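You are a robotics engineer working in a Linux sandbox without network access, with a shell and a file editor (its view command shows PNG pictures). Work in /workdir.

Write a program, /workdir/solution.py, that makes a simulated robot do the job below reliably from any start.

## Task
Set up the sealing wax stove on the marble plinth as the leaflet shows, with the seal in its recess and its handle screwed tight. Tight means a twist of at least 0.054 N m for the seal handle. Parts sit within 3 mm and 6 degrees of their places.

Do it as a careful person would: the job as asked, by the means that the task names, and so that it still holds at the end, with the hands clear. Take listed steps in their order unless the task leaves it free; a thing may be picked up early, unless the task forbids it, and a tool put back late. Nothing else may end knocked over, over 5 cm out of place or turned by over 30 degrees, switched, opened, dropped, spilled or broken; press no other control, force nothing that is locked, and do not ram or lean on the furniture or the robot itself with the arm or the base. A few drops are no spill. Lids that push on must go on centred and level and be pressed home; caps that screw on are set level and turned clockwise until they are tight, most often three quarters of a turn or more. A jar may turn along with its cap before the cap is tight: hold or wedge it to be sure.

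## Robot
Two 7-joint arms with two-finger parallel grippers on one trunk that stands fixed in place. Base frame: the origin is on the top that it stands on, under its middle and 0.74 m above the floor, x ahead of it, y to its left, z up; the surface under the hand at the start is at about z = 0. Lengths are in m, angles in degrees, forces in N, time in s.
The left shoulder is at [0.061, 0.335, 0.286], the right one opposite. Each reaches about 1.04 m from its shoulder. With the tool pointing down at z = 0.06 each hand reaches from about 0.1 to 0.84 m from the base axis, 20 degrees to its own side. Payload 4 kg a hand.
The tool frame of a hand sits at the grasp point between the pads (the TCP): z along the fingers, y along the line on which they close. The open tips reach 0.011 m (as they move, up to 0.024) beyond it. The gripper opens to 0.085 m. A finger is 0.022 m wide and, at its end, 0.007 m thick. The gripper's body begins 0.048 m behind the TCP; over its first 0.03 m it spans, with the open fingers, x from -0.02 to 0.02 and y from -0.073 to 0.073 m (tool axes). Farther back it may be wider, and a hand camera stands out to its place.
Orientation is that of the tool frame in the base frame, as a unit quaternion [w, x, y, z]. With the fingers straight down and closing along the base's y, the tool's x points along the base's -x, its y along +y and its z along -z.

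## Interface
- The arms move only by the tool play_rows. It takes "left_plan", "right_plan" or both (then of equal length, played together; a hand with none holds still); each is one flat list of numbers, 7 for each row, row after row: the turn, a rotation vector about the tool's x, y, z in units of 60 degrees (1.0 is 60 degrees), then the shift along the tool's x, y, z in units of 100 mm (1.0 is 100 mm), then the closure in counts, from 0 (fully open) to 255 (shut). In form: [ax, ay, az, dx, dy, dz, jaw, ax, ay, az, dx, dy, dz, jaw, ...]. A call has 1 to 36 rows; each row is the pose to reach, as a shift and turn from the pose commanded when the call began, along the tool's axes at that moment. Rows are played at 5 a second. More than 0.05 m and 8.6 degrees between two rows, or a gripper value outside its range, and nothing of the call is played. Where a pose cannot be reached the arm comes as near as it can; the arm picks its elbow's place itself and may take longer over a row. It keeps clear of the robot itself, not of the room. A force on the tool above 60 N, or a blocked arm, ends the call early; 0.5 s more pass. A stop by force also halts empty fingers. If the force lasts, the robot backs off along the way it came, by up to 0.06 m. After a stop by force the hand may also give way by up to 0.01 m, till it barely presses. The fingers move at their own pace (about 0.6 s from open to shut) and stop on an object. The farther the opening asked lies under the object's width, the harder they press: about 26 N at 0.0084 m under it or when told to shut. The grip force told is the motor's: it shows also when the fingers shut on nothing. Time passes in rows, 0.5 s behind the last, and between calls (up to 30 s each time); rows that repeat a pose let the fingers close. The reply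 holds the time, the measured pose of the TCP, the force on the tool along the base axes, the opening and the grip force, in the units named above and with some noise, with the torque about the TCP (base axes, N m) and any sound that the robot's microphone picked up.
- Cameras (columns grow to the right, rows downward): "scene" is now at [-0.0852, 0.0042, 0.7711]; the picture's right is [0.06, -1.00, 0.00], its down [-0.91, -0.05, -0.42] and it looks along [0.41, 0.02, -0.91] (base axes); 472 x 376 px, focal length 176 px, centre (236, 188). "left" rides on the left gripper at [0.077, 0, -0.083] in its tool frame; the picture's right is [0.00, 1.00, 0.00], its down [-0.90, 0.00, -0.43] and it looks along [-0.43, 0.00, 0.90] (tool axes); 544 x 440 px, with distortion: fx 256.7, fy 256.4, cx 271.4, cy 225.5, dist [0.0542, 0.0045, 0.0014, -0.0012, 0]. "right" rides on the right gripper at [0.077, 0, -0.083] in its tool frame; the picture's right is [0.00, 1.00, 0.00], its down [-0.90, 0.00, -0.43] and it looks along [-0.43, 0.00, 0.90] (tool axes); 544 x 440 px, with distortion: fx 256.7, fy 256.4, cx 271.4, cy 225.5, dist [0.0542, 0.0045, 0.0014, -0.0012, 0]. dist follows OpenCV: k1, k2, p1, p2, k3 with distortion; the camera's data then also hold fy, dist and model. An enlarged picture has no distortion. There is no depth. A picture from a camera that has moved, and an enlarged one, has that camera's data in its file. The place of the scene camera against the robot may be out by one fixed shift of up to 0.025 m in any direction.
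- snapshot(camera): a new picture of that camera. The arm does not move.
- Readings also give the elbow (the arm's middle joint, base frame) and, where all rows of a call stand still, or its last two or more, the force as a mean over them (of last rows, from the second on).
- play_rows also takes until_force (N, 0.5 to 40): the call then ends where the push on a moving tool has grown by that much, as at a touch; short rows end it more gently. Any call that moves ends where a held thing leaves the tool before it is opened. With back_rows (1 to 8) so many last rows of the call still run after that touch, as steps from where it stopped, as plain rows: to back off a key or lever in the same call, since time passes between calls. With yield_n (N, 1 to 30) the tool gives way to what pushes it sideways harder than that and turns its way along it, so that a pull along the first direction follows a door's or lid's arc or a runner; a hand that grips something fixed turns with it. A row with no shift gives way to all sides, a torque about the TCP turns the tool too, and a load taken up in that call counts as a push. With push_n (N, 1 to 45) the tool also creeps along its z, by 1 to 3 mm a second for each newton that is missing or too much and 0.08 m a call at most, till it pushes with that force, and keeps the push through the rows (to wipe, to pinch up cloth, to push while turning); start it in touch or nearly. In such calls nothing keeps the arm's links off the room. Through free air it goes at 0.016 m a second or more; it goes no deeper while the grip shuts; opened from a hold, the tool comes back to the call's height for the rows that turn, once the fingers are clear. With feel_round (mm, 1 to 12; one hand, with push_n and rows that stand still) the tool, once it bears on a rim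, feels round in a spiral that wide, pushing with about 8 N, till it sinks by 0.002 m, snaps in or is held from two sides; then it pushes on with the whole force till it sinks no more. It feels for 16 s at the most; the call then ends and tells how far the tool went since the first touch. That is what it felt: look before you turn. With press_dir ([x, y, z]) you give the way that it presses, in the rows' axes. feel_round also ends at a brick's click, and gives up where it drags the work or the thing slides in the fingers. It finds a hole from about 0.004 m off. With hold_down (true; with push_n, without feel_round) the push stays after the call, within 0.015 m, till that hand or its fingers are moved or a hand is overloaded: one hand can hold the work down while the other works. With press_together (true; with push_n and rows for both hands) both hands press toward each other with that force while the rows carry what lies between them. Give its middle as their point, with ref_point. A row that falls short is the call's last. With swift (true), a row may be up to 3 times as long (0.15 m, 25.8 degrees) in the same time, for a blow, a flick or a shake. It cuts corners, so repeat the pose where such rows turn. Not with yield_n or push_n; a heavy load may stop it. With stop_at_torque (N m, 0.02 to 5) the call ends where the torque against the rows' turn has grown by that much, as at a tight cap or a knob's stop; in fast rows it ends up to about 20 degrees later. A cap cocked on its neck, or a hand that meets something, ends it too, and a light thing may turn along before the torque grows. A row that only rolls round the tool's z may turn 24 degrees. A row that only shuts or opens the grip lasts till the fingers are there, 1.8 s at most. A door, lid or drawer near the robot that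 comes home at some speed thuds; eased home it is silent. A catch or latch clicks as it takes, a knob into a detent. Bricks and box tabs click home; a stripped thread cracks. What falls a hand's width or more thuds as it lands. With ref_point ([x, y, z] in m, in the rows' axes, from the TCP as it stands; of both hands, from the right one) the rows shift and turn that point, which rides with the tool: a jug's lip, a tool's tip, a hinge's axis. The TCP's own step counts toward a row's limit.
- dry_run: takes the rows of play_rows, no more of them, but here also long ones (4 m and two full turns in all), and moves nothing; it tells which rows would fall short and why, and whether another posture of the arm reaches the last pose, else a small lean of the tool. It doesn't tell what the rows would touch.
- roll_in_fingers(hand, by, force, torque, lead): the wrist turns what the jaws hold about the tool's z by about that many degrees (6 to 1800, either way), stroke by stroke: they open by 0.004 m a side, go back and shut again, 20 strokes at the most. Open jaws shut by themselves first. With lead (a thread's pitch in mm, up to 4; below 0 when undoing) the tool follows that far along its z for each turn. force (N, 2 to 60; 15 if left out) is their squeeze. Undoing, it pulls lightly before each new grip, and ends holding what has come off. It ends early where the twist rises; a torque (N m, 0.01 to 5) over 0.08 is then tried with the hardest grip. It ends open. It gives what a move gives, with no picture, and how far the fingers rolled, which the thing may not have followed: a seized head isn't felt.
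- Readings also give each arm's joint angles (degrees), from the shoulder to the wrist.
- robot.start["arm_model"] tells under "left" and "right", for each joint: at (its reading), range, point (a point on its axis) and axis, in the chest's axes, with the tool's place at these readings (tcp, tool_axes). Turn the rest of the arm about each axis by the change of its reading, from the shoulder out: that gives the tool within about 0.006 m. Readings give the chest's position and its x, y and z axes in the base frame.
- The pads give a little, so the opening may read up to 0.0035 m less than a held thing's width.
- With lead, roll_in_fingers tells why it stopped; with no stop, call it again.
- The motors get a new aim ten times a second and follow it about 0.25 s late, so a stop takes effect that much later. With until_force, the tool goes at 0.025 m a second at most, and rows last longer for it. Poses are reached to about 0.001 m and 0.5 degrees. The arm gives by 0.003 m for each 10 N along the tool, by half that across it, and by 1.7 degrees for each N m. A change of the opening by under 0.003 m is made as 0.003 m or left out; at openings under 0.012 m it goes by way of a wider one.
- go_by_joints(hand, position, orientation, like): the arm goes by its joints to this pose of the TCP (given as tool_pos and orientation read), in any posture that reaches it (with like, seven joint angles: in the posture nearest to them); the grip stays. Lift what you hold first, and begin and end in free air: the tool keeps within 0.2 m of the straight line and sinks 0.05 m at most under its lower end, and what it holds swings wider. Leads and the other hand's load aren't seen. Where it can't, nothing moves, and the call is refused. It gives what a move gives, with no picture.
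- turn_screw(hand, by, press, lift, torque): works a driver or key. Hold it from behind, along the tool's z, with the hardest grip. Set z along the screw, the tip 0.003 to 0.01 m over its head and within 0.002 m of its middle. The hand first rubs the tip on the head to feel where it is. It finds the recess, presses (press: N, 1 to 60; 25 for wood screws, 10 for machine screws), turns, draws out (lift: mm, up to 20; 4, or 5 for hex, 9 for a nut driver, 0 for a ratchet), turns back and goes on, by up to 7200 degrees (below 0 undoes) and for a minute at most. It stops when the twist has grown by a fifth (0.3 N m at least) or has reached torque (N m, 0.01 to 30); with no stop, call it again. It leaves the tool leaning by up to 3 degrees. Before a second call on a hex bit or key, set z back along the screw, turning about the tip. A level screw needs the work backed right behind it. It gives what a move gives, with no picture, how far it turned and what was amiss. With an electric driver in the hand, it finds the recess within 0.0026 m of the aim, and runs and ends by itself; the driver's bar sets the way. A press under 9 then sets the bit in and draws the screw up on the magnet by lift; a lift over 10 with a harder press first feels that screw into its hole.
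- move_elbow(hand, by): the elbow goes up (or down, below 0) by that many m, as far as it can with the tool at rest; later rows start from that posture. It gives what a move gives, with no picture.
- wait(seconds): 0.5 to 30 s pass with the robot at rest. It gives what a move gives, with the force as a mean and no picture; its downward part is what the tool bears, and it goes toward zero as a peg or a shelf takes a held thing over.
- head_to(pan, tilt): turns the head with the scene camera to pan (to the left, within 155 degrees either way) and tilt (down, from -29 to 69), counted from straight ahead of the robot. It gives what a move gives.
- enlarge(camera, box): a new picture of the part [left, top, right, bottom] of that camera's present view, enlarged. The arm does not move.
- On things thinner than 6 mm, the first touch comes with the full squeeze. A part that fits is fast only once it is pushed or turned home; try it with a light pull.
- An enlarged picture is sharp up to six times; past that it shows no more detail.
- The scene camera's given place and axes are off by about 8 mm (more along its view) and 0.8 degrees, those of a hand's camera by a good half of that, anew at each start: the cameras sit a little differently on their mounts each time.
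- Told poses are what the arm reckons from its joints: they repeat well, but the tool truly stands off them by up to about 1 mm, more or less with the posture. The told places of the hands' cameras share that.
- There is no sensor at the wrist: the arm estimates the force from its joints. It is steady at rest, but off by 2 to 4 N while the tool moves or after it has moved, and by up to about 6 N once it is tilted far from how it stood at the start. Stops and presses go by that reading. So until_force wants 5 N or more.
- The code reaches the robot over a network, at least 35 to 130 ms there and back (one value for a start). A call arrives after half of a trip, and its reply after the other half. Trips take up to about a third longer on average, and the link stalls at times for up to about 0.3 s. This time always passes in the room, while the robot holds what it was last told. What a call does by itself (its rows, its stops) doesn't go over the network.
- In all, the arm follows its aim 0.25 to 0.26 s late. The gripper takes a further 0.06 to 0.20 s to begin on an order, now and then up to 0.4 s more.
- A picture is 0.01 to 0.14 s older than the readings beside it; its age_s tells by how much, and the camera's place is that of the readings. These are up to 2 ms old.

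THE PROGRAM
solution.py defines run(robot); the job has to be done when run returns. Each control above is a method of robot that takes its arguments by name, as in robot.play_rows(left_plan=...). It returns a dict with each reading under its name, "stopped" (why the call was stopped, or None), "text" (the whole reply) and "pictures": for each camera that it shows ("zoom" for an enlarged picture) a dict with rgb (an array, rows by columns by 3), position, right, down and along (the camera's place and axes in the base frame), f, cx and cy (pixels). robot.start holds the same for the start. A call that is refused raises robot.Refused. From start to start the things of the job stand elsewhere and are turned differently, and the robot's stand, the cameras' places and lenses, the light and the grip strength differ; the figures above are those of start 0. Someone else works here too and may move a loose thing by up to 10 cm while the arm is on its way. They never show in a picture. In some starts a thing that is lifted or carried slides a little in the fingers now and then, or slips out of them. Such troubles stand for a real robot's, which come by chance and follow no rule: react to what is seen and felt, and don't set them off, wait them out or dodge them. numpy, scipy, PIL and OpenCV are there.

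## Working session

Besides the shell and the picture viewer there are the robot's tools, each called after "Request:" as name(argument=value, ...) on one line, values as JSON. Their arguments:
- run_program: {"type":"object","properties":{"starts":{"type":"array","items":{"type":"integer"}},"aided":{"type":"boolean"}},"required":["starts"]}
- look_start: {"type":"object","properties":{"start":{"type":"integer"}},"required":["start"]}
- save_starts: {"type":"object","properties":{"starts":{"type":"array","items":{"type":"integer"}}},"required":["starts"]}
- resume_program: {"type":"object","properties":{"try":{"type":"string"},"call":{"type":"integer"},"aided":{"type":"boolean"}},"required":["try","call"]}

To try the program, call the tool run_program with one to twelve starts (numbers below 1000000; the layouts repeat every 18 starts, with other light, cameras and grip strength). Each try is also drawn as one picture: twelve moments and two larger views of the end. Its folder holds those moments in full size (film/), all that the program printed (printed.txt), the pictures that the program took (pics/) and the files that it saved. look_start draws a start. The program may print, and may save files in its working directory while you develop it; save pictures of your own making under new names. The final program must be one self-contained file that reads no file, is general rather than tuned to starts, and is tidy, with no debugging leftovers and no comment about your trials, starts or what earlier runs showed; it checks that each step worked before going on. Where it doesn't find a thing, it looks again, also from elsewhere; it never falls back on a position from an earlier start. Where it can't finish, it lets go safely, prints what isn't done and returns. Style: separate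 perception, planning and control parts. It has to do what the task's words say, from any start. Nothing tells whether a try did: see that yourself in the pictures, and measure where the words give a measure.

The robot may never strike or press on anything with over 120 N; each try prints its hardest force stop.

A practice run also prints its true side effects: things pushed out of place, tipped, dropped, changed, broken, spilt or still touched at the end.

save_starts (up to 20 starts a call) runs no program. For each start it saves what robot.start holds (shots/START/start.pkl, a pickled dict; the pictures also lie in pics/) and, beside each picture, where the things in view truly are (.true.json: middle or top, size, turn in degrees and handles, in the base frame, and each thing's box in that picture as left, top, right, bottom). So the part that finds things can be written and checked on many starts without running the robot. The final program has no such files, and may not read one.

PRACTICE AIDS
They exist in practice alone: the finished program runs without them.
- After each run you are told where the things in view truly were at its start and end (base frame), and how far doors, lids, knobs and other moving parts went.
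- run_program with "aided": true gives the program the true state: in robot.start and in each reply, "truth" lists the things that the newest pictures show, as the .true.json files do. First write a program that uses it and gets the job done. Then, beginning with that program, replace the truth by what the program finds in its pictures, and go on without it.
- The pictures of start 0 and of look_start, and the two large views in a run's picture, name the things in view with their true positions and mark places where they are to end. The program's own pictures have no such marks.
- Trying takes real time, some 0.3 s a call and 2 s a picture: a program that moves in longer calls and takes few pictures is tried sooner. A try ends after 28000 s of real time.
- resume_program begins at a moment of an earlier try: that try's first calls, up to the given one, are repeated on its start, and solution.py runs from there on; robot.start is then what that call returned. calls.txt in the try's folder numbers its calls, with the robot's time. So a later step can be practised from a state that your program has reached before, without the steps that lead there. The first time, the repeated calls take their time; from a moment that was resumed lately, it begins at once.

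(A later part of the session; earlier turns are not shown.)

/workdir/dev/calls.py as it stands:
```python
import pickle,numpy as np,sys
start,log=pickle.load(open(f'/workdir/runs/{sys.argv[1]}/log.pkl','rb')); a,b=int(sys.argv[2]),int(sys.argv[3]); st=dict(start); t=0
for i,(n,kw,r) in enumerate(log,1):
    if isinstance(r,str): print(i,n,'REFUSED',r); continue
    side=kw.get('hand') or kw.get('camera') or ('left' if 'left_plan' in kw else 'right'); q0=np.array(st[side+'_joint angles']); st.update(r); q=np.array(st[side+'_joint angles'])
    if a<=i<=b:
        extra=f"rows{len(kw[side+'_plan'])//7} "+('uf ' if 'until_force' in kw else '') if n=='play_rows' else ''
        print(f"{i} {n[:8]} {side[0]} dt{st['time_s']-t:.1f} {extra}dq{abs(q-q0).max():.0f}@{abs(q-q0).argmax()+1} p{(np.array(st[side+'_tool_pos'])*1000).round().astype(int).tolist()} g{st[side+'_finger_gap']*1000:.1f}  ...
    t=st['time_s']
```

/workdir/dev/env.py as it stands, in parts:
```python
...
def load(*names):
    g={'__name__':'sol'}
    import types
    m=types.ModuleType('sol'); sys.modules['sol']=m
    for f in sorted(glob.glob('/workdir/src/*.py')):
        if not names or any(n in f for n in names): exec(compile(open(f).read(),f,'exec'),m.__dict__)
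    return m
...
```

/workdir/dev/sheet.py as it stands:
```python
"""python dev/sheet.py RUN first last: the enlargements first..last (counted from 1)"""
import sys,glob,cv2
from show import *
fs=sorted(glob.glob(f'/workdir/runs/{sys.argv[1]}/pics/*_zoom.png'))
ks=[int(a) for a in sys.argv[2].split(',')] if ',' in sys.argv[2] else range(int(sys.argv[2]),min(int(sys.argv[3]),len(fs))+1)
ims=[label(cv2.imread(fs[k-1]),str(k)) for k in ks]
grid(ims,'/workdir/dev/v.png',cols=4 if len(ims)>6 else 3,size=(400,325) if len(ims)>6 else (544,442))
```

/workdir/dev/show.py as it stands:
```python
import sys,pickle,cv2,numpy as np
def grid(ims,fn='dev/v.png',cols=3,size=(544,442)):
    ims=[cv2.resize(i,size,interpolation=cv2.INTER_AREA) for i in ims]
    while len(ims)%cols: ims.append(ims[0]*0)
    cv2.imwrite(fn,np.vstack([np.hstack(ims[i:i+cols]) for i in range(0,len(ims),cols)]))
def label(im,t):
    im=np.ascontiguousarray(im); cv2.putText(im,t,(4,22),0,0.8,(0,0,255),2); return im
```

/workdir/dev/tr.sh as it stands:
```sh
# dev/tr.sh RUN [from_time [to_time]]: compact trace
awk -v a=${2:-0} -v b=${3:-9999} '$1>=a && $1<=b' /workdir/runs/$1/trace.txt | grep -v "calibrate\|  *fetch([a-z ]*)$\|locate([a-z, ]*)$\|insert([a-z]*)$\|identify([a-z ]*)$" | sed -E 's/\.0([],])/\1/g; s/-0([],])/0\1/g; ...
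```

```bash
cd /workdir && bash dev/tr.sh 017_start33 330 | head -60; echo; bash dev/tr.sh 017_start0 0 700 | head -120
```

```text
 331.0 c203 p60 creep() ok left[-0.5,-0.4,0.1]
 333.9 c204 p60 creep() ok left[0.4,-0.2,6.6]
 337.4 c208 p61 accept(head) ok s[0.58] d[1.8,-1.2,-1.6] r[-5.5,15.5,89.8]
 343.1 c210 p61 travel(right) ok [264,74,113] lean0 j[61,33,-2,101,2,46,90]
 344.1 c212 p62 accept(head) ok s[0.65,0.72] d[0.5,0.1,-0.1] r[0,0,0.1]
 350.1 c213 p62 creep() ok left[0.1,-0.3,-0.2]
 351.5 c215 p63 sight_load(right) s[0.69,0.69] d[0.6,-0.7,-0.1] r[-0.1,-0.2,-0.1] L[0.6,-0.8,-0.1] r[-0.4,-0.3,-0.3] gap24.1
 354.5 c217 p63 travel(right) ok [224,-49,98] lean0 j[60,22,1,126,-1,32,104]
 355.5 c219 p64 sight_load(right) s[0.62,0.61] d[-0.1,0,0] r[0,0,0] L[-0.8,0.3,2] r[1.3,4.5,0] gap24.1
 355.5 c219 p64 accept(plinth) ok s[0.74] d[1.2,0.2,-0.4] r[0,0,0.1]
 357.7 c220 p64 creep() ok left[-0.1,0.1,-0.8]
 358.7 c222 p65 sight_load(right) s[0.6,0.6] d[-0.1,0,0] r[0,0,0] L[-0.6,0.4,1.8] r[1.9,4.5,0] gap24.1
 358.7 c222 p65 accept(plinth) ok s[0.73] d[-0.1,-0.3,-0.2] r[0,0,-0.1]
 361.8 c223 p65 creep() ok left[0.2,0.5,3]
 365.4 c227 p66 accept(plinth) ok s[0.68] d[-0.3,0.2,0.1] r[0,-0.1,0]
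 365.4 c227 p66 is_seated(head) ok s[0.63] d[0.4,0.2,-0.4] r[0.4,-1.1,0.3]
 365.4 c227 p66 install(handle)
 373.5 c230 p66 travel(right) ok [227,-320,84] lean42 j[-10,47,-37,121,26,68,134]
 374.7 c232 p67 accept(handle) ok s[0.67] d[-3.5,0,0.1] r[0,0.1,0.1]
 379.9 c233 p67 creep() ok left[0.1,-0.1,0.4]
 381.2 c235 p68 sight_load(right) s[0.66,0.68] d[0.2,-0.4,-0.2] r[0,0,0] L[0.2,-0.5,-1.1] r[-0.2,1.3,-0.2] gap28.3
 382.4 c236 p68 set_down(right)
 382.4 c236 p68 travel(right) NO [259,-206,113] lean44 j[-12,46,-37,130,29,61,132]
 382.4 c236 p68 travel(right) NO [250,-220,113] lean44 j[-12,46,-37,130,29,61,132]
 382.4 c236 p68 travel(right) NO [256,-215,113] lean44 j[-12,46,-37,130,29,61,132]
 382.4 c236 p68 travel(right) NO [401,-222,113] lean44 j[-12,46,-37,130,29,61,132]
 382.4 c236 p68 set_down(right) TROUBLE there is no room to set it down
 382.4 c236 p68 set_down(right)
 382.4 c236 p68 travel(right) NO [259,-206,113] lean44 j[-12,46,-37,130,29,61,132]
 382.4 c236 p68 travel(right) NO [250,-220,113] lean44 j[-12,46,-37,130,29,61,132]
 382.4 c236 p68 travel(right) NO [256,-215,113] lean44 j[-12,46,-37,130,29,61,132]
 382.4 c236 p68 travel(right) NO [401,-222,113] lean44 j[-12,46,-37,130,29,61,132]
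 382.4 c236 p68 set_down(right) TROUBLE there is no room to set it down
 382.4 c236 p68 set_down(right)
 382.4 c236 p68 travel(right) NO [259,-206,113] lean44 j[-12,46,-37,130,29,61,132]
 382.4 c236 p68 travel(right) NO [250,-220,113] lean44 j[-12,46,-37,130,29,61,132]
 382.4 c236 p68 travel(right) NO [256,-215,113] lean44 j[-12,46,-37,130,29,61,132]
 382.4 c236 p68 travel(right) NO [401,-222,113] lean44 j[-12,46,-37,130,29,61,132]
 382.4 c236 p68 set_down(right) TROUBLE there is no room to set it down
 382.4 c236 p68 set_down(right)
 382.4 c236 p68 travel(right) NO [259,-206,113] lean44 j[-12,46,-37,130,29,61,132]
 382.4 c236 p68 travel(right) NO [250,-220,113] lean44 j[-12,46,-37,130,29,61,132]
 382.4 c236 p68 travel(right) NO [256,-215,113] lean44 j[-12,46,-37,130,29,61,132]
 382.4 c236 p68 travel(right) NO [401,-222,113] lean44 j[-12,46,-37,130,29,61,132]
 382.4 c236 p68 set_down(right) TROUBLE there is no room to set it down
 382.4 c236 p68 set_down(right)
 382.4 c236 p68 travel(right) NO [259,-206,113] lean44 j[-12,46,-37,130,29,61,132]
 382.4 c236 p68 travel(right) NO [250,-220,113] lean44 j[-12,46,-37,130,29,61,132]
 382.4 c236 p68 travel(right) NO [256,-215,113] lean44 j[-12,46,-37,130,29,61,132]
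 382.4 c236 p68 travel(right) NO [401,-222,113] lean44 j[-12,46,-37,130,29,61,132]
 382.4 c236 p68 set_down(right) TROUBLE there is no room to set it down
 382.4 c236 p68 set_down(right)
 382.4 c236 p68 travel(right) NO [259,-206,113] lean44 j[-12,46,-37,130,29,61,132]
 382.4 c236 p68 travel(right) NO [250,-220,113] lean44 j[-12,46,-37,130,29,61,132]
 382.4 c236 p68 travel(right) NO [256,-215,113] lean44 j[-12,46,-37,130,29,61,132]
 382.4 c236 p68 travel(right) NO [401,-222,113] lean44 j[-12,46,-37,130,29,61,132]
 382.4 c236 p68 set_down(right) TROUBLE there is no room to set it down
 382.4 c236 p68 set_down(right)
 382.4 c236 p68 travel(right) NO [259,-206,113] lean44 j[-12,46,-37,130,29,61,132]
 382.4 c236 p68 travel(right) NO [250,-220,113] lean44 j[-12,46,-37,130,29,61,132]

 8.7 c3 p2 travel(right) ok [386,-210,357] lean7 j[19,10,1,87,-2,90,-18]
 15.4 c4 p2 travel(left) ok [386,160,357] lean7 j[26,12,1,84,-3,90,-25]
 18.0 c10 p6 find_board() 0.42 [338.9,33.7,0]
 18.0 c11 p7 accept(plinth) ok s[0.81] [334.2,37.4,25.3]
 18.0 c18 p14 accept(plate) ok s[0.54] [359.4,196,27]
 18.0 c19 p15 accept(tea light) ok s[0.84] [249.5,220.3,19.1]
 18.0 c20 p16 accept(spoon) ok s[0.69] [354.1,-286.3,22.3]
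 18.0 c21 p17 accept(handle) ok s[0.59] [145.4,-49.8,13]
 18.0 c24 p20 accept(head) ok s[0.48] [186.5,-258.3,13.5]
 18.0 c24 p20 install(tea light)
 46.5 c25 p20 travel(left) ok [300,580,220] lean0 j[-45,11,2,111,0,58,-13]
 51.0 c27 p20 travel(right) ok [250,220,113] lean0 j[71,47,0,72,0,61,-20]
 52.0 c29 p21 accept(tea light) ok s[0.84] d[0.2,-2,-0.5] r[0,-0.3,0]
 56.7 c30 p21 creep() ok left[-0.3,-0.6,-1.2]
 58.1 c32 p22 sight_load(right) s[0.81,0.82] d[0.3,-0.1,0] r[-0.5,-0.2,0] L[0.2,-0.2,-0.2] r[-0.7,-0.3,0] gap38.0
 61.6 c34 p22 travel(right) ok [367,25,102] lean1 j[48,35,-1,99,0,46,6]
 62.6 c36 p23 sight_load(right) s[0.54,0.68] d[-0.8,-1.3,-1.6] r[0,-0.4,0] L[-0.8,-1.3,-1.6] r[0,-0.4,0] gap38.0
 62.6 c36 p23 accept(plinth) ok s[0.8] d[0.5,-2.2,-0.7] r[-0.1,-0.1,0.3]
 64.8 c37 p23 creep() ok left[-0.1,0.1,-0.7]
 65.8 c39 p24 sight_load(right) s[0.59,0.61] d[0,0,-0.1] r[0.1,0,0] L[0.1,0.2,0] r[0.8,-0.1,0] gap38.0
 65.8 c39 p24 accept(plinth) ok s[0.81] d[-0.2,0.1,0] r[0,0,0]
 68.8 c40 p24 creep() ok left[-0.3,0.1,4.9]
 72.0 c44 p25 accept(plinth) ok s[0.73] d[0.4,-0.1,0.3] r[0,0,0]
 74.8 c45 p25 travel(right) ok [367,37,149] lean0 j[49,32,-2,94,1,54,39]
 76.1 c47 p26 accept(plinth) ok s[0.71] d[0.8,0.4,0] r[0.1,0,-0.1]
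 76.1 c47 p26 is_seated(tea light) NO s[0.66,0.42] d[1.7,5.5,-5] r[7.6,-5.7,0]
 82.7 c49 p26 travel(right) ok [362,30,131] lean5 j[54,31,2,100,4,46,29]
 83.7 c53 p29 accept(tea light) NO s[0.38] d[-1.4,-5.1,5.6] r[-7.1,6.4,-9.8]
 83.7 c53 p29 accept(tea light) NO s[0.38] d[-1.4,-5,5.6] r[-7.7,5.7,0]
 83.7 c53 p29 locate(right,tea light) TROUBLE it is no longer where it was
 83.7 c53 p29 search(tea light)
 91.4 c55 p29 travel(right) ok [300,-580,220] lean0 j[-44,11,3,112,-1,57,47]
 97.1 c57 p29 travel(left) ok [407,29,303] lean12 j[46,15,-1,90,10,66,-50]
 98.1 c63 p34 accept(tea light) ok s[0.49] [351.4,215.8,31.6]
 112.2 c65 p34 travel(left) ok [351,216,126] lean0 j[-20,28,-55,125,34,43,32]
 113.2 c68 p36 accept(tea light) ok s[0.52,0.3] d[-1.3,-0.7,0] r[-2.1,0.6,0.2]
 121.4 c69 p36 creep() ok left[-0.8,0.5,-0.2]
 125.6 c72 p36 fetch(tea light) TROUBLE the fingers didn't get hold of it
 131.7 c73 p36 travel(left) ok [300,580,220] lean0 j[-46,11,1,111,0,58,47]
 141.2 c77 p36 travel(right) ok [350,215,126] lean0 j[62,51,0,61,0,68,28]
 142.2 c82 p40 accept(tea light) ok s[0.55] d[132.6,95.5,-10.9] r[-46.8,-44.4,81.5]
 154.7 c85 p40 POSTURE off [4,0,4,0,-1,0,1]
 155.8 c86 p40 travel(right) ok [300,-580,220] lean0 j[-45,11,1,111,0,58,47]
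 159.1 c87 p40 travel(left) ok [483,311,108] lean0 j[3,30,0,108,0,42,-3]
 160.1 c91 p43 accept(tea light) NO s[0.22] d[-110.5,173.8,-1.6] r[8.9,32,-25.1]
 160.1 c91 p43 accept(tea light) NO s[0.14] d[-2.1,-0.6,9.4] r[49.8,1.4,-164.6]
 160.1 c91 p43 locate(left,tea light) TROUBLE it is no longer where it was
 160.1 c91 p43 search(tea light)
 163.4 c92 p43 travel(left) ok [520,311,303] lean12 j[3,13,0,94,1,61,-3]
 164.8 c97 p47 accept(tea light) NO s[0.39] [375.2,37.6,54]
 164.8 c97 p47 accept(tea light) NO s[0.22] [306.6,333.3,30.4]
 164.8 c97 p47 accept(tea light) NO s[0.15] [338.8,277.8,26.5]
 170.3 c98 p47 travel(left) ok [367,160,327] lean7 j[25,10,-1,92,-3,84,-26]
 171.3 c104 p52 accept(tea light) NO s[0.31] [325.1,339.3,30]
 171.3 c104 p52 accept(tea light) NO s[0.23] [228.1,519.6,18.9]
 171.3 c104 p52 accept(tea light) NO s[0.21] [328.4,280.3,30.2]
 171.3 c104 p52 accept(tea light) NO s[0.2] [232.5,344.3,25.7]
 179.7 c105 p52 travel(left) ok [367,550,327] lean7 j[-31,14,2,87,3,85,33]
 180.7 c109 p55 accept(tea light) NO s[0.14] [231.8,298.5,30.5]
 180.7 c109 p55 accept(tea light) NO s[0.03] [81.1,774.5,8]
 185.3 c110 p55 travel(left) ok [300,580,220] lean0 j[-44,11,3,111,-1,58,47]
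 189.4 c111 p55 travel(right) ok [367,-210,327] lean7 j[16,8,-3,94,-2,84,-19]
 190.8 c114 p57 accept(tea light) NO s[0.43] [364.9,22.3,43]
 196.2 c115 p57 travel(right) ok [367,-580,327] lean7 j[-35,16,2,84,4,86,36]
 197.2 c121 p62 accept(tea light) NO s[0.38] [348.6,-328.9,29.9]
 197.2 c121 p62 accept(tea light) NO s[0.24] [377.4,-272.2,42.3]
 197.2 c121 p62 accept(tea light) NO s[0.14] [103.8,-351.2,8]
 197.2 c121 p62 accept(tea light) NO s[0.07] [286.7,-229.3,29.9]
 202.7 c122 p62 travel(right) ok [300,-580,220] lean0 j[-44,11,4,111,-1,58,48]
 209.2 c123 p62 travel(left) ok [483,478,327] lean7 j[-23,21,1,77,-7,85,-65]
 210.2 c126 p64 accept(tea light) NO s[0.26] [362.5,16.9,43]
 214.2 c127 p64 travel(left) ok [300,580,220] lean0 j[-45,11,2,111,-1,58,-43]
 220.0 c129 p64 travel(right) ok [200,197,303] lean12 j[48,31,-44,76,21,69,0]
 221.0 c135 p69 accept(tea light) NO s[0.24] [329.9,277.7,30.5]
 221.0 c135 p69 accept(tea light) NO s[0.19] [323.5,328.2,26.5]
 221.0 c135 p69 accept(tea light) NO s[0.15] [257.4,331,27.5]
 221.0 c135 p69 accept(tea light) NO s[0.02] [139.3,-68.1,8]
 231.6 c137 p69 travel(right) ok [300,-580,220] lean0 j[-44,11,3,111,-1,58,47]
 233.9 c138 p69 travel(left) ok [200,717,327] lean7 j[-70,19,3,80,-3,88,-17]
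 234.9 c142 p72 accept(tea light) NO s[0.26] [446.4,456.8,17.3]
 234.9 c142 p72 accept(tea light) NO s[0.21] [256.6,349.9,32.1]
 240.0 c143 p72 travel(left) ok [300,580,220] lean0 j[-47,11,-1,112,0,57,-14]
 246.5 c145 p72 POSTURE off [-4,0,-5,0,1,0,-1]
 246.5 c145 p72 travel(right) ok [200,-43,327] lean7 j[63,6,-4,96,4,84,22]
 247.5 c148 p74 accept(tea light) NO s[0.41] [369.8,23.2,43]
 253.4 c149 p74 POSTURE off [6,0,6,0,0,0,0]
 257.6 c150 p74 POSTURE off [11,0,11,0,0,0,1]
 257.6 c150 p74 travel(right) ok [200,-543,303] lean12 j[-52,2,11,107,-6,82,155]
 258.6 c154 p77 accept(tea light) NO s[0.17] [342.2,-319.4,19]
 258.6 c154 p77 accept(tea light) NO s[0.09] [495,-344.4,19.6]
 263.9 c155 p77 travel(right) ok [300,-580,220] lean0 j[-44,11,2,111,-1,58,107]
 270.2 c156 p77 travel(left) ok [483,273,303] lean12 j[-2,17,-2,89,-12,75,94]
 271.2 c161 p81 accept(tea light) NO s[0.26] [332.3,275.9,30.2]
 271.2 c161 p81 accept(tea light) NO s[0.16] [316.8,336.2,26.3]
 271.2 c161 p81 accept(tea light) NO s[0.15] [248.7,273.9,30.1]
 279.9 c162 p81 travel(left) ok [200,-7,327] lean7 j[69,13,-1,89,3,85,20]
 280.9 c167 p85 accept(tea light) NO s[0.48] [368.3,24.4,43]
 280.9 c167 p85 accept(tea light) NO s[0.2] [259.7,320.6,32.1]
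 280.9 c167 p85 accept(tea light) NO s[0.15] [331.2,326.6,25]
 293.0 c169 p85 POSTURE off [5,0,5,0,0,0,0]
 293.0 c169 p85 travel(left) ok [200,513,303] lean12 j[-55,-2,6,111,-6,82,152]
 294.0 c173 p88 accept(tea light) NO s[0.15] [253.1,334.3,26.7]
 294.0 c173 p88 accept(tea light) NO s[0.08] [490.7,370.8,14]
 305.8 c175 p88 travel(left) ok [200,-247,303] lean12 j[57,36,-36,65,20,73,1]
 306.8 c178 p90 accept(tea light) NO s[0.18] [290.3,6.8,54]
 314.7 c180 p90 travel(left) ok [300,580,220] lean0 j[-45,11,2,112,0,57,47]
 321.7 c181 p90 POSTURE off [4,-2,1,3,2,-3,0]
 321.7 c181 p90 travel(right) TROUBLE the right hand fell short of its aim (None)
 321.7 c181 p90 search(tea light)
 324.1 c182 p90 travel(right) ok [300,-580,220] lean0 j[-47,11,0,111,0,58,-44]
 327.5 c183 p90 travel(left) ok [520,311,303] lean12 j[2,13,-1,93,1,62,-3]
 328.5 c188 p94 accept(tea light) NO s[0.39] [375.4,37.3,54]
 328.5 c188 p94 accept(tea light) NO s[0.25] [334.8,339.3,30.1]
 328.5 c188 p94 accept(tea light) NO s[0.14] [337,277.1,27.3]
 333.7 c189 p94 travel(left) ok [367,160,327] lean7 j[24,10,-3,92,-2,84,-26]
 334.7 c195 p99 accept(tea light) NO s[0.22] [327.9,280.4,30.2]
 334.7 c195 p99 accept(tea light) NO s[0.21] [325.8,344.8,30.6]
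 334.7 c195 p99 accept(tea light) NO s[0.18] [245.7,343,30.6]
 334.7 c195 p99 accept(tea light) NO s[0.16] [245.9,517.8,18.9]
 343.5 c196 p99 travel(left) ok [367,550,327] lean7 j[-31,14,3,87,3,85,33]
```

```bash
cd /workdir/dev && python sheet.py 017_start0 23,24,25,26,27,28,29,34,35,36,40,57
```

```text
(no output)
```

View /workdir/dev/v.png

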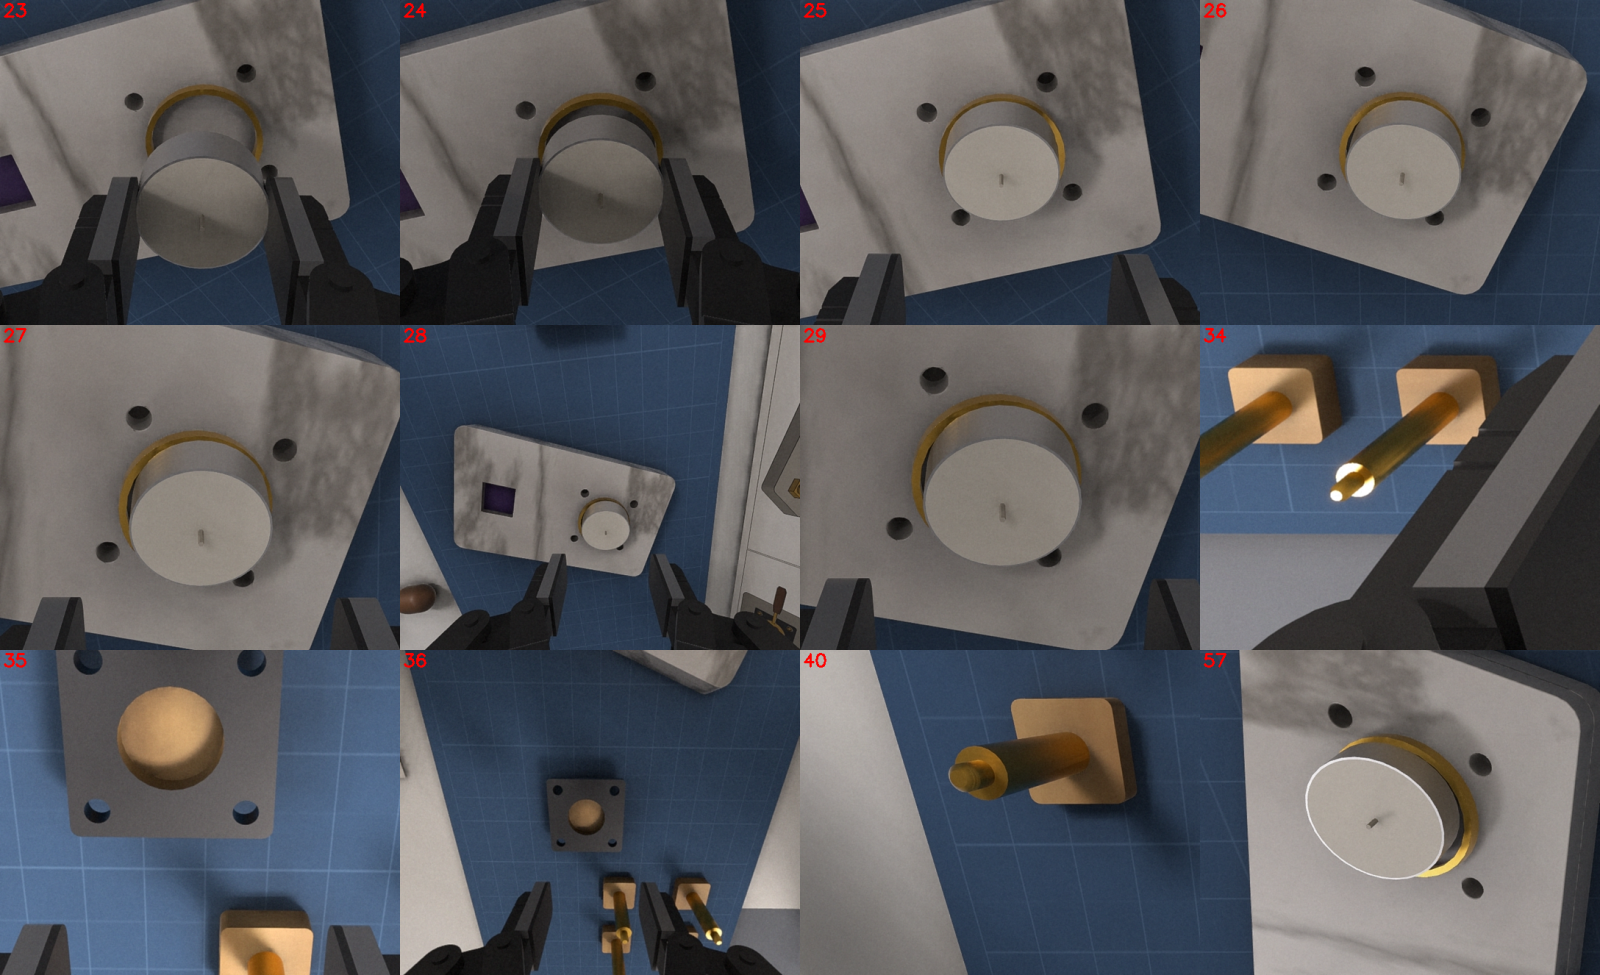

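```bash
cd /workdir && bash dev/tr.sh 017_start0 345 | grep -v "tea light) NO\|POSTURE\|travel" | head -24; echo; bash dev/tr.sh 017_start5 40 | head -50; cd dev; python calls.py 017_start5 45 60
```

```text
 487.3 c279 p144 search(tea light)
 613.6 c361 p191 accept(tea light) ok s[0.49] [368,24.1,43]
 624.6 c365 p192 accept(tea light) ok s[0.49,0.52] d[-0.6,0.5,0] r[0.1,0,0]
 630.4 c366 p192 creep() ok left[-0.2,0.4,0.3]
 631.6 c368 p193 sight_load(left) s[0.45,0.63] d[0.3,1.5,1.3] r[6.6,-2.6,-0.1] L[0.3,1.5,1.3] r[6.6,-2.6,-0.1] gap37.6
 635.1 c372 p194 sight_load(left) s[0.58,0.6] d[0,0.1,0.1] r[0.1,0,0] L[-0.2,0,0.6] r[0.7,0.2,0] gap37.6
 635.1 c372 p194 accept(plinth) ok s[0.77] d[-1,1.2,-0.1] r[-0.1,0.1,-0.2]
 637.4 c373 p194 creep() ok left[-0.6,-0.4,-0.4]
 638.4 c375 p195 sight_load(left) s[0.52,0.53] d[0,-0.1,-0.1] r[0,0,0] L[-0.2,0.2,-0.8] r[0,0.4,0] gap37.6
 638.4 c375 p195 accept(plinth) ok s[0.76] d[-0.2,-0.2,-0.2] r[0,0,0]
 641.1 c376 p195 creep() ok left[0.5,0.2,2.5]
 644.9 c380 p196 accept(plinth) ok s[0.79] d[-0.1,0.2,0.1] r[0,0,0]
 644.9 c380 p196 is_seated(tea light) ok s[0.76] d[0.1,-0.4,0.1] r[0.3,-0.2,0]
 644.9 c380 p196install(pillar)
 651.1 c384 p197 accept(pillar) ok s[0.71] d[0.5,2.3,0] r[1.5,0.5,0]
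 655.9 c385 p197 creep() ok left[-0.1,0.4,0.3]
 657.1 c387 p198 sight_load(left) s[0.65,0.65] d[-0.4,0.2,0] r[-0.1,0.1,0] L[-0.4,0.3,-0.5] r[-1.8,-0.5,0] gap12.2
 663.8 c393 p199 sight_load(left) s[0.65,0.75] d[0,-0.3,-0.3] r[-0.1,0.1,0] L[0.3,0.4,-1.4] r[-0.9,0.5,0] gap12.2
 663.8 c393 p199 accept(plinth) ok s[0.76] d[0.1,0,0.3] r[-0.1,0,0.1]
 665.9 c394 p199 creep() ok left[0.2,0.7,-0.3]
 666.9 c396 p200 sight_load(left) s[0.68,0.72] d[-0.1,-0.2,-0.2] r[-0.1,0,0] L[0.1,0.6,-0.5] r[-1.8,0.3,0] gap12.2
 666.9 c396 p200 accept(plinth) ok s[0.77] d[0.3,0.3,-0.1] r[0,0,0]
 670.3 c397 p200 creep() ok left[0.2,-0.4,2.8]
 673.5 c401 p201 accept(plinth) ok s[0.78] d[-0.2,-0.3,0.3] r[0,0,-0.1]

 44.0 c17 p12 travel(right) ok [300,-580,220] lean0 j[-46,11,1,111,0,58,-73]
 48.8 c19 p12 travel(left) ok [313,-37,114] lean0 j[54,32,-2,102,1,46,27]
 49.8 c21 p13 accept(tea light) ok s[0.86] d[-2.7,-0.4,-0.3] r[-0.2,-0.1,0]
 54.8 c22 p13 creep() ok left[-0.1,0.2,-1]
 56.4 c24 p14 sight_load(left) s[0.84,0.85] d[0,0.3,-0.3] r[-0.1,0.1,0] L[0,0.6,-0.7] r[0.3,0.2,0] gap38.0
 59.7 c26 p14 travel(left) ok [378,-146,102] lean0 j[56,46,-1,75,2,58,46]
 60.6 c28 p15 sight_load(left) s[0.49,0.5] d[0.1,0,0] r[0,0,0] L[0.1,0.7,-0.6] r[-0.9,-1,0] gap38.0
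 60.6 c28 p15 accept(plinth) ok s[0.75] d[-2.7,-0.5,-0.6] r[0,0.1,0.4]
 62.8 c29 p15 creep() ok left[-0.1,0.1,-0.3]
 63.8 c31 p16 sight_load(left) s[0.4,0.42] d[0,0,0] r[0,0,0] L[-0.1,0.1,-12.3] r[4.8,-1,0] gap38.0
 63.8 c31 p16 accept(plinth) ok s[0.73] d[0.2,0.1,0.1] r[0,0,-0.1]
 66.5 c32 p16 creep() ok left[0.7,-0.6,3.1]
 70.0 c36 p17 accept(plinth) ok s[0.72] d[-0.5,-0.3,0] r[0,0,0.2]
 70.0 c36 p17 is_seated(tea light) ok s[0.77] d[0.5,-0.5,0.3] r[0.2,-0.3,0]
 70.0 c36 p17 install(pillar)
 75.4 c38 p17 travel(left) ok [266,161,141] lean10 j[45,16,1,126,6,47,26]
 76.4 c40 p18 accept(pillar) ok s[0.63] d[-3.1,-0.9,0.4] r[0,0.2,0]
 81.0 c41 p18 creep() ok left[-0.9,0.5,0.1]
 82.2 c43 p19 sight_load(left) s[0.55,0.57] d[-0.3,0.4,-0.1] r[0.1,0,0] L[-0.6,1,-0.7] r[0.1,-0.5,0] gap11.6
 86.4 c46 p19 STOP go_by_joints stopped (left hand): the held thing left the tool; the commanded pose is now the measured one
 86.4 c46 p19 POSTURE off [-12,-20,-1,37,-3,-10,-44]
 87.9 c47 p19 travel(left) TROUBLE it has slipped out of the fingers
 87.9 c47 p19 search(pillar)
 93.7 c49 p19 travel(left) ok [300,580,220] lean0 j[-43,11,4,112,-1,57,48]
 100.0 c51 p19 travel(right) ok [351,96,303] lean12 j[62,25,-1,77,12,73,-65]
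 107.4 c55 p20 travel(right) ok [300,-580,220] lean0 j[-47,11,0,112,0,57,-104]
 111.8 c56 p20 travel(left) ok [367,160,327] lean7 j[26,10,0,91,-3,84,-26]
 113.4 c59 p22 accept(pillar) ok s[0.78] [56,21,5.8]
 113.4 c59 p22 fetch(pillar) TROUBLE no hand can get at it
 113.4 c59 p22 search(pillar)
 119.2 c60 p22 travel(left) ok [300,580,220] lean0 j[-44,11,2,112,-1,57,-13]
 125.5 c62 p22 travel(right) ok [223,21,327] lean7 j[59,13,-1,88,-6,82,-60]
 126.5 c65 p24 accept(pillar) ok s[0.82] [57.4,23.5,5.7]
 126.5 c65 p24 fetch(pillar) TROUBLE no hand can get at it
 126.5 c65 p24 search(pillar)
 128.8 c66 p24 travel(right) ok [225,23,327] lean7 j[59,14,-1,87,-6,83,-60]
 129.8 c69 p26 accept(pillar) ok s[0.82] [57.2,23.4,5.7]
 129.8 c69 p26 fetch(pillar) TROUBLE no hand can get at it
 129.8 c69 p26 search(pillar)
 132.1 c70 p26 travel(right) ok [225,23,327] lean7 j[59,14,-1,87,-6,83,-60]
 133.0 c73 p28 accept(pillar) ok s[0.82] [57.2,23.4,5.7]
 133.0 c73 p28 fetch(pillar) TROUBLE no hand can get at it
 133.0 c73 p28 search(pillar)
 135.8 c74 p28 travel(right) ok [225,23,327] lean7 j[59,14,-1,87,-6,83,-60]
 136.7 c77 p30 accept(pillar) ok s[0.82] [57.3,23.4,5.7]
 136.7 c77 p30 fetch(pillar) TROUBLE no hand can get at it
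 136.7 c77 p30 search(pillar)
 139.1 c78 p30 travel(right) ok [225,23,327] lean7 j[59,14,-1,87,-6,83,-60]
 140.1 c81 p32 accept(pillar) ok s[0.81] [57.2,23.4,5.7]
 140.1 c81 p32 fetch(pillar) TROUBLE no hand can get at it
45 go_by_jo l dt1.1 dq6@6 p[260, 173, 143] g11.6 F[-0.4, 0.6, -4.6] gf43.7  
46 go_by_jo l dt2.0 dq15@7 p[314, 95, 148] g0.0 F[-1.4, 0.2, -0.5] gf31.4 stopped (left hand): the held thing left the tool; the commanded pose  
47 wait r dt1.5 dq0@1 p[300, -580, 220] g85.3 F[-0.1, -0.7, 1.9] gf0.1  
48 go_by_jo l dt2.9 dq45@1 p[407, 341, 183] g0.0 F[1.3, 0.0, -0.8] gf31.2  
49 go_by_jo l dt2.9 dq45@1 p[300, 581, 220] g0.0 F[1.5, 0.3, -2.7] gf30.7  
50 go_by_jo r dt3.2 dq53@1 p[495, -297, 260] g85.3 F[-1.0, 0.3, 2.5] gf0.1  
51 go_by_jo r dt3.1 dq54@1 p[352, 96, 303] g85.3 F[-1.0, -0.9, 2.8] gf0.1  
52 play_row r dt0.9 rows2 dq0@5 p[352, 96, 303] g85.3 F[-0.9, -0.9, 2.8] gf0.0  
53 enlarge r dt0.0 dq0@1 p[352, 96, 303] g85.3 F[-0.9, -0.9, 2.8] gf0.0  
54 go_by_jo r dt3.3 dq53@1 p[495, -297, 260] g85.3 F[-0.6, -0.1, 0.8] gf0.1  
55 go_by_jo r dt3.2 dq55@1 p[300, -580, 220] g85.3 F[-0.8, -0.5, 1.6] gf0.1  
56 go_by_jo l dt4.4 dq73@7 p[367, 159, 327] g0.0 F[0.3, 2.7, -3.8] gf30.9  
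57 play_row l dt1.6 rows2 dq0@5 p[367, 160, 327] g85.3 F[0.5, 2.3, -3.6] gf0.1  
58 enlarge l dt0.0 dq0@1 p[367, 160, 327] g85.3 F[0.5, 2.3, -3.6] gf0.1  
59 enlarge l dt0.0 dq0@1 p[367, 160, 327] g85.3 F[0.5, 2.3, -3.6] gf0.1  
60 go_by_jo l dt5.8 dq70@1 p[300, 580, 220] g85.3 F[0.6, -0.4, -1.2] gf0.0  
```

View /workdir/runs/017_start5/film.png

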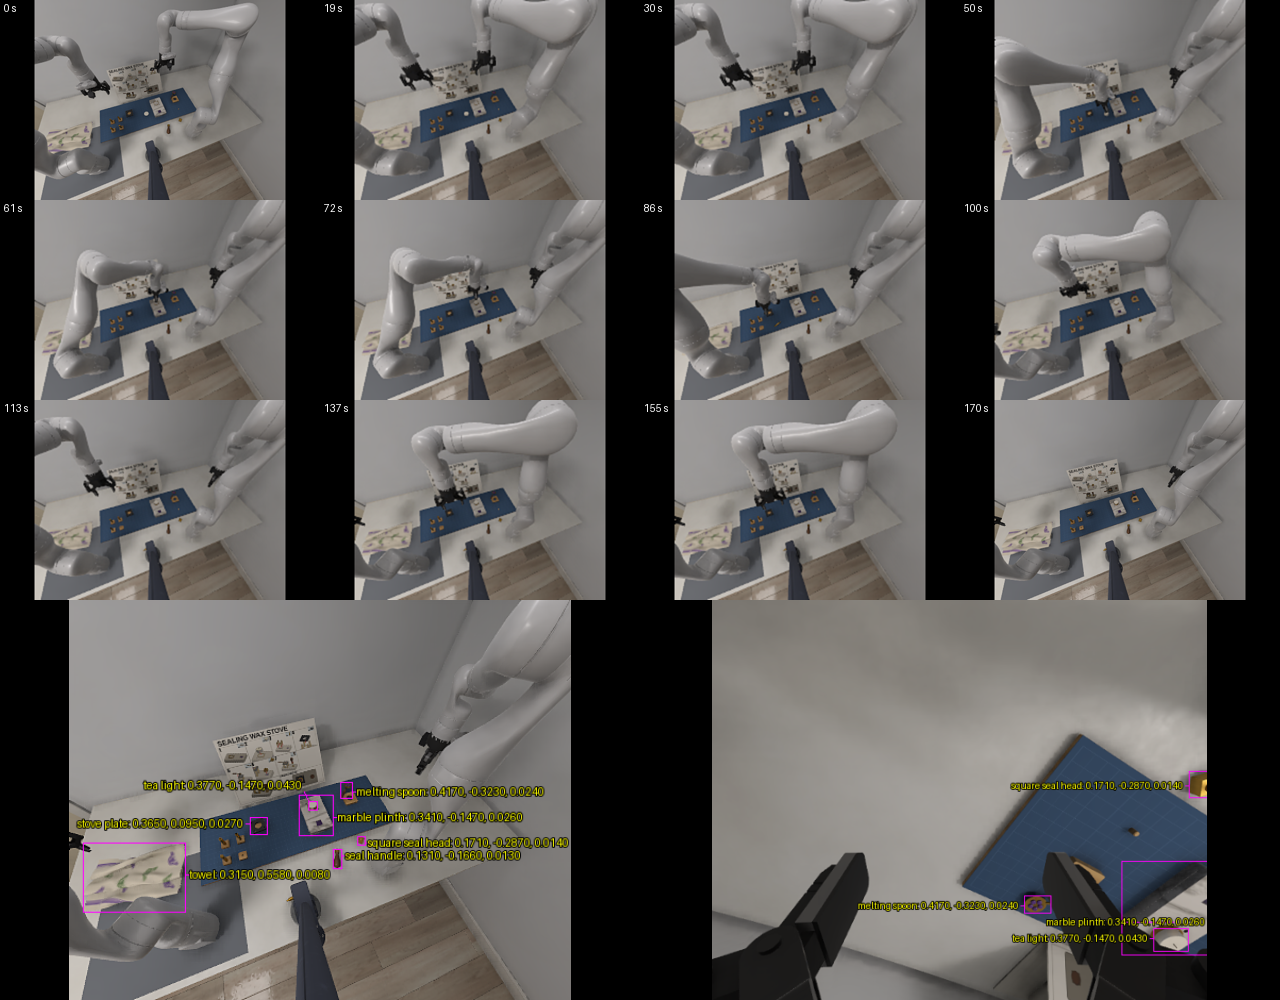

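```bash
cd /workdir/dev && python sheet.py 017_start5 20,21,22,23,24,25
```

```text
(no output)
```

View /workdir/dev/v.png

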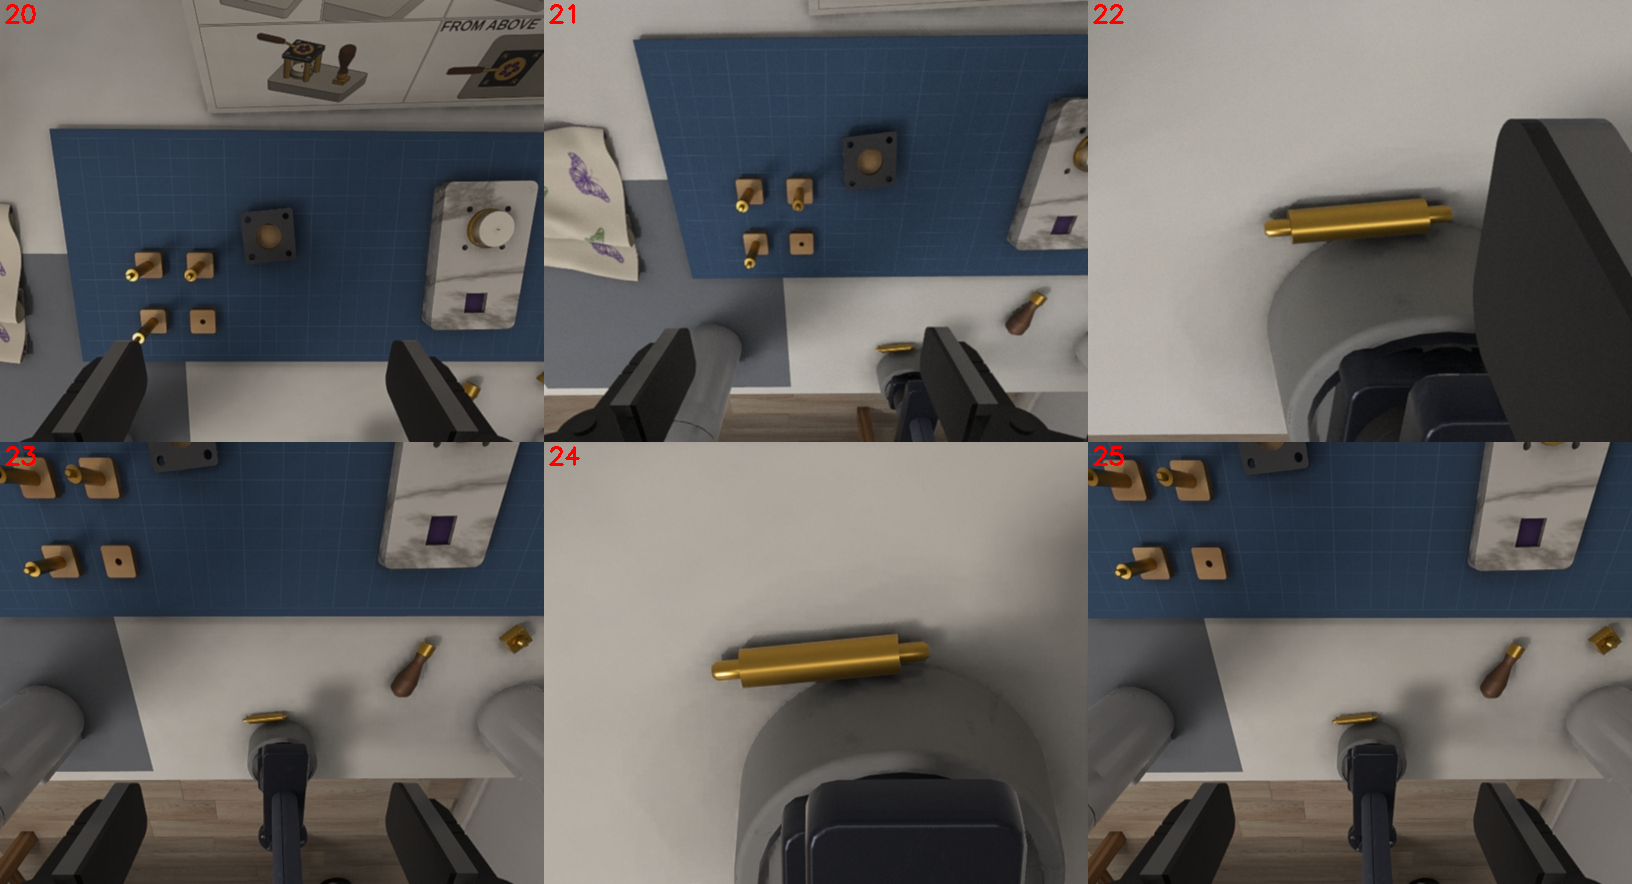

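```bash
cd /workdir/dev && cat env.py rec.py && cat > u5.py <<'EOF'
import pickle,glob,numpy as np
for f in sorted(glob.glob('/workdir/runs/*/log.pkl')):
    try: start,log=pickle.load(open(f,'rb'))
    except Exception as e: continue
    st=dict(start); lifts=0; ev=[]; t_grip={}; hold={'left':False,'right':False}
    for i,(n,kw,r) in enumerate(log,1):
        if isinstance(r,str): continue
        prev=dict(st); st.update(r)
        for s in hold:
            h=st.get(s+'_grip_force',0)>15 and st[s+'_finger_gap']>0.005
            if h and not hold[s]: lifts+=1; t_grip[s]=(st['time_s'],np.array(st[s+'_tool_pos']),st[s+'_finger_gap'])
            if hold[s] and 'left the tool' in (r.get('stopped') or '') and s in r['stopped']:
                p=np.array(st[s+'_tool_pos']); ev.append(f"[c{i} {n[:4]} w{t_grip[s][2]*1000:.0f} z{p[2]*1000:.0f} dz{(p-t_grip[s][1])[2]*1000:.0f} dxy{np.hypot(*(p-t_grip[s][1])[:2])*1000:.0f} {r.get('heard','')}]")
            hold[s]=h
    if lifts: print(f.split('/')[3],lifts,*ev)
EOF
python u5.py
```

```text
import sys,pickle,cv2,numpy as np,glob,time
sys.path.insert(0,'/workdir/dev')
from show import *
def load(*names):
    g={'__name__':'sol'}
    import types
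    m=types.ModuleType('sol'); sys.modules['sol']=m
    for f in sorted(glob.glob('/workdir/src/*.py')):
        if not names or any(n in f for n in names): exec(compile(open(f).read(),f,'exec'),m.__dict__)
    return m
S=load()
globals().update({k:v for k,v in S.__dict__.items() if not k.startswith('__')})
def toolpose(st,side):
    q=st[side+'_orientation']; T=shift(st[side+'_tool_pos']); T[:3,:3]=Rotation.from_quat([*q[1:],q[0]]).as_matrix(); return T
def toldcam(p):
    T=shift(p['position']); T[:3,:3]=np.array([p['right'],p['down'],p['along']]).T; return T
def draw(view,items,zoom=1,others=()):
    im=np.clip(view.rgb[...,::-1],0,255).astype(np.uint8); im=cv2.resize(im,None,fx=zoom,fy=zoom,interpolation=cv2.INTER_CUBIC)
    for shape,pose in items:
        e=view.edges(shape,pose,others)
        for u,o in zip(e.pixels,e.outline): cv2.circle(im,tuple(np.round(((u+0.5)*zoom-0.5)*16).astype(int).tolist()),18,(0,255,0) if o else (0,0,255),-1,cv2.LINE_AA,4)
    return im
np.set_printoptions(precision=2,suppress=True,linewidth=200)
STARTS=[0,1,2,3,5,6,7,10,11,12,13,14]
def data(s): return pickle.load(open(f'/workdir/runs/012_start{s}/log.pkl','rb'))

def setup(s):
    d=data(s); V={}
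    for side in ('left','right'):
        E=[e for e in d['log'] if e['side']==side]
        cam=Camera(CAMERA_MOUNT,board_blue(E[0]['pic']['rgb']))
        cam.mount,q=calibrate(E[1]['pic'],cam,E[1]['st'][side+'_finger_gap'])
        for e in E: V.setdefault(e['name'],[]).append(View(e['pic'],cam,toolpose(e['st'],side),e['st'][side+'_finger_gap']))
    return d,V
"""views recorded in a try of the hooked program, with truth"""
from env import *
NAMES={PLINTH:'marble plinth',PLATE:'stove plate',TEA_LIGHT:'tea light',SPOON:'melting spoon',HANDLE:'seal handle',HEAD:'square seal head',PILLAR:'brass pillar'}
def shots(run):
    start,log=pickle.load(open(f'/workdir/runs/{run}/log.pkl','rb')); fs=sorted(glob.glob(f'/workdir/runs/{run}/pics/*_zoom.png')); out=[None]; st=dict(start)
    for n,kw,r in log:
        if isinstance(r,str): continue
        st.update(r)
        if n=='enlarge':
            side=kw['camera']; out.append(dict(side=side,box=kw['box'],pic=dict(r['pictures']['zoom'],rgb=cv2.imread(fs[len(out)-1])[...,::-1].copy()),tool=toolpose(st,side),gap=st[side+'_finger_gap'],truth=st.get('truth',[]),t=st['time_s']))
    return out
def views(run):
    P=shots(run); cams={}
    for side in ('left','right'):
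        E=[p for p in P[1:7] if p['side']==side]; cam=Camera(CAMERA_MOUNT,board_blue(E[1]['pic']['rgb']))
        cam.mount,_=max((calibrate(E[k]['pic'],cam,E[k]['gap']) for k in (0,2)),key=lambda c:c[1]); cams[side]=cam
    class L:
        def __getitem__(s,k): p=P[k]; return View(p['pic'],cams[p['side']],p['tool'],p['gap'])
    return P,L()
def wide(run):
    if run.startswith('012'):
        d,V=setup(int(run.split('start')[1])); return V['wide'],{n:t for n,t in d['truth'].items()}
    P,V=views(run); return [V[3],V[5]],{t['name']:t for p in P[1:20] for t in p['truth']}
014_start0 7
014_start11 13
014_start12 3
015_start23 5
015_start24 7 [c28 play w24 z85 dz45 dxy1 ] [c43 play w24 z91 dz59 dxy199 ] [c57 play w24 z89 dz46 dxy0 ]
015_start31 5
015_start33 2 [c35 play w24 z136 dz103 dxy261 thud]
016_start12 12
016_start14 14 [c49 play w12 z118 dz45 dxy0 ] [c198 play w12 z88 dz45 dxy0 ] [c261 go_b w24 z159 dz116 dxy1 ]
016_start33 6
017_start0 11
017_start13 11
017_start14 6
017_start33 11 [c181 go_b w24 z109 dz75 dxy380 thud]
017_start5 2 [c46 go_b w12 z148 dz75 dxy96 ]
017_start7 11
```

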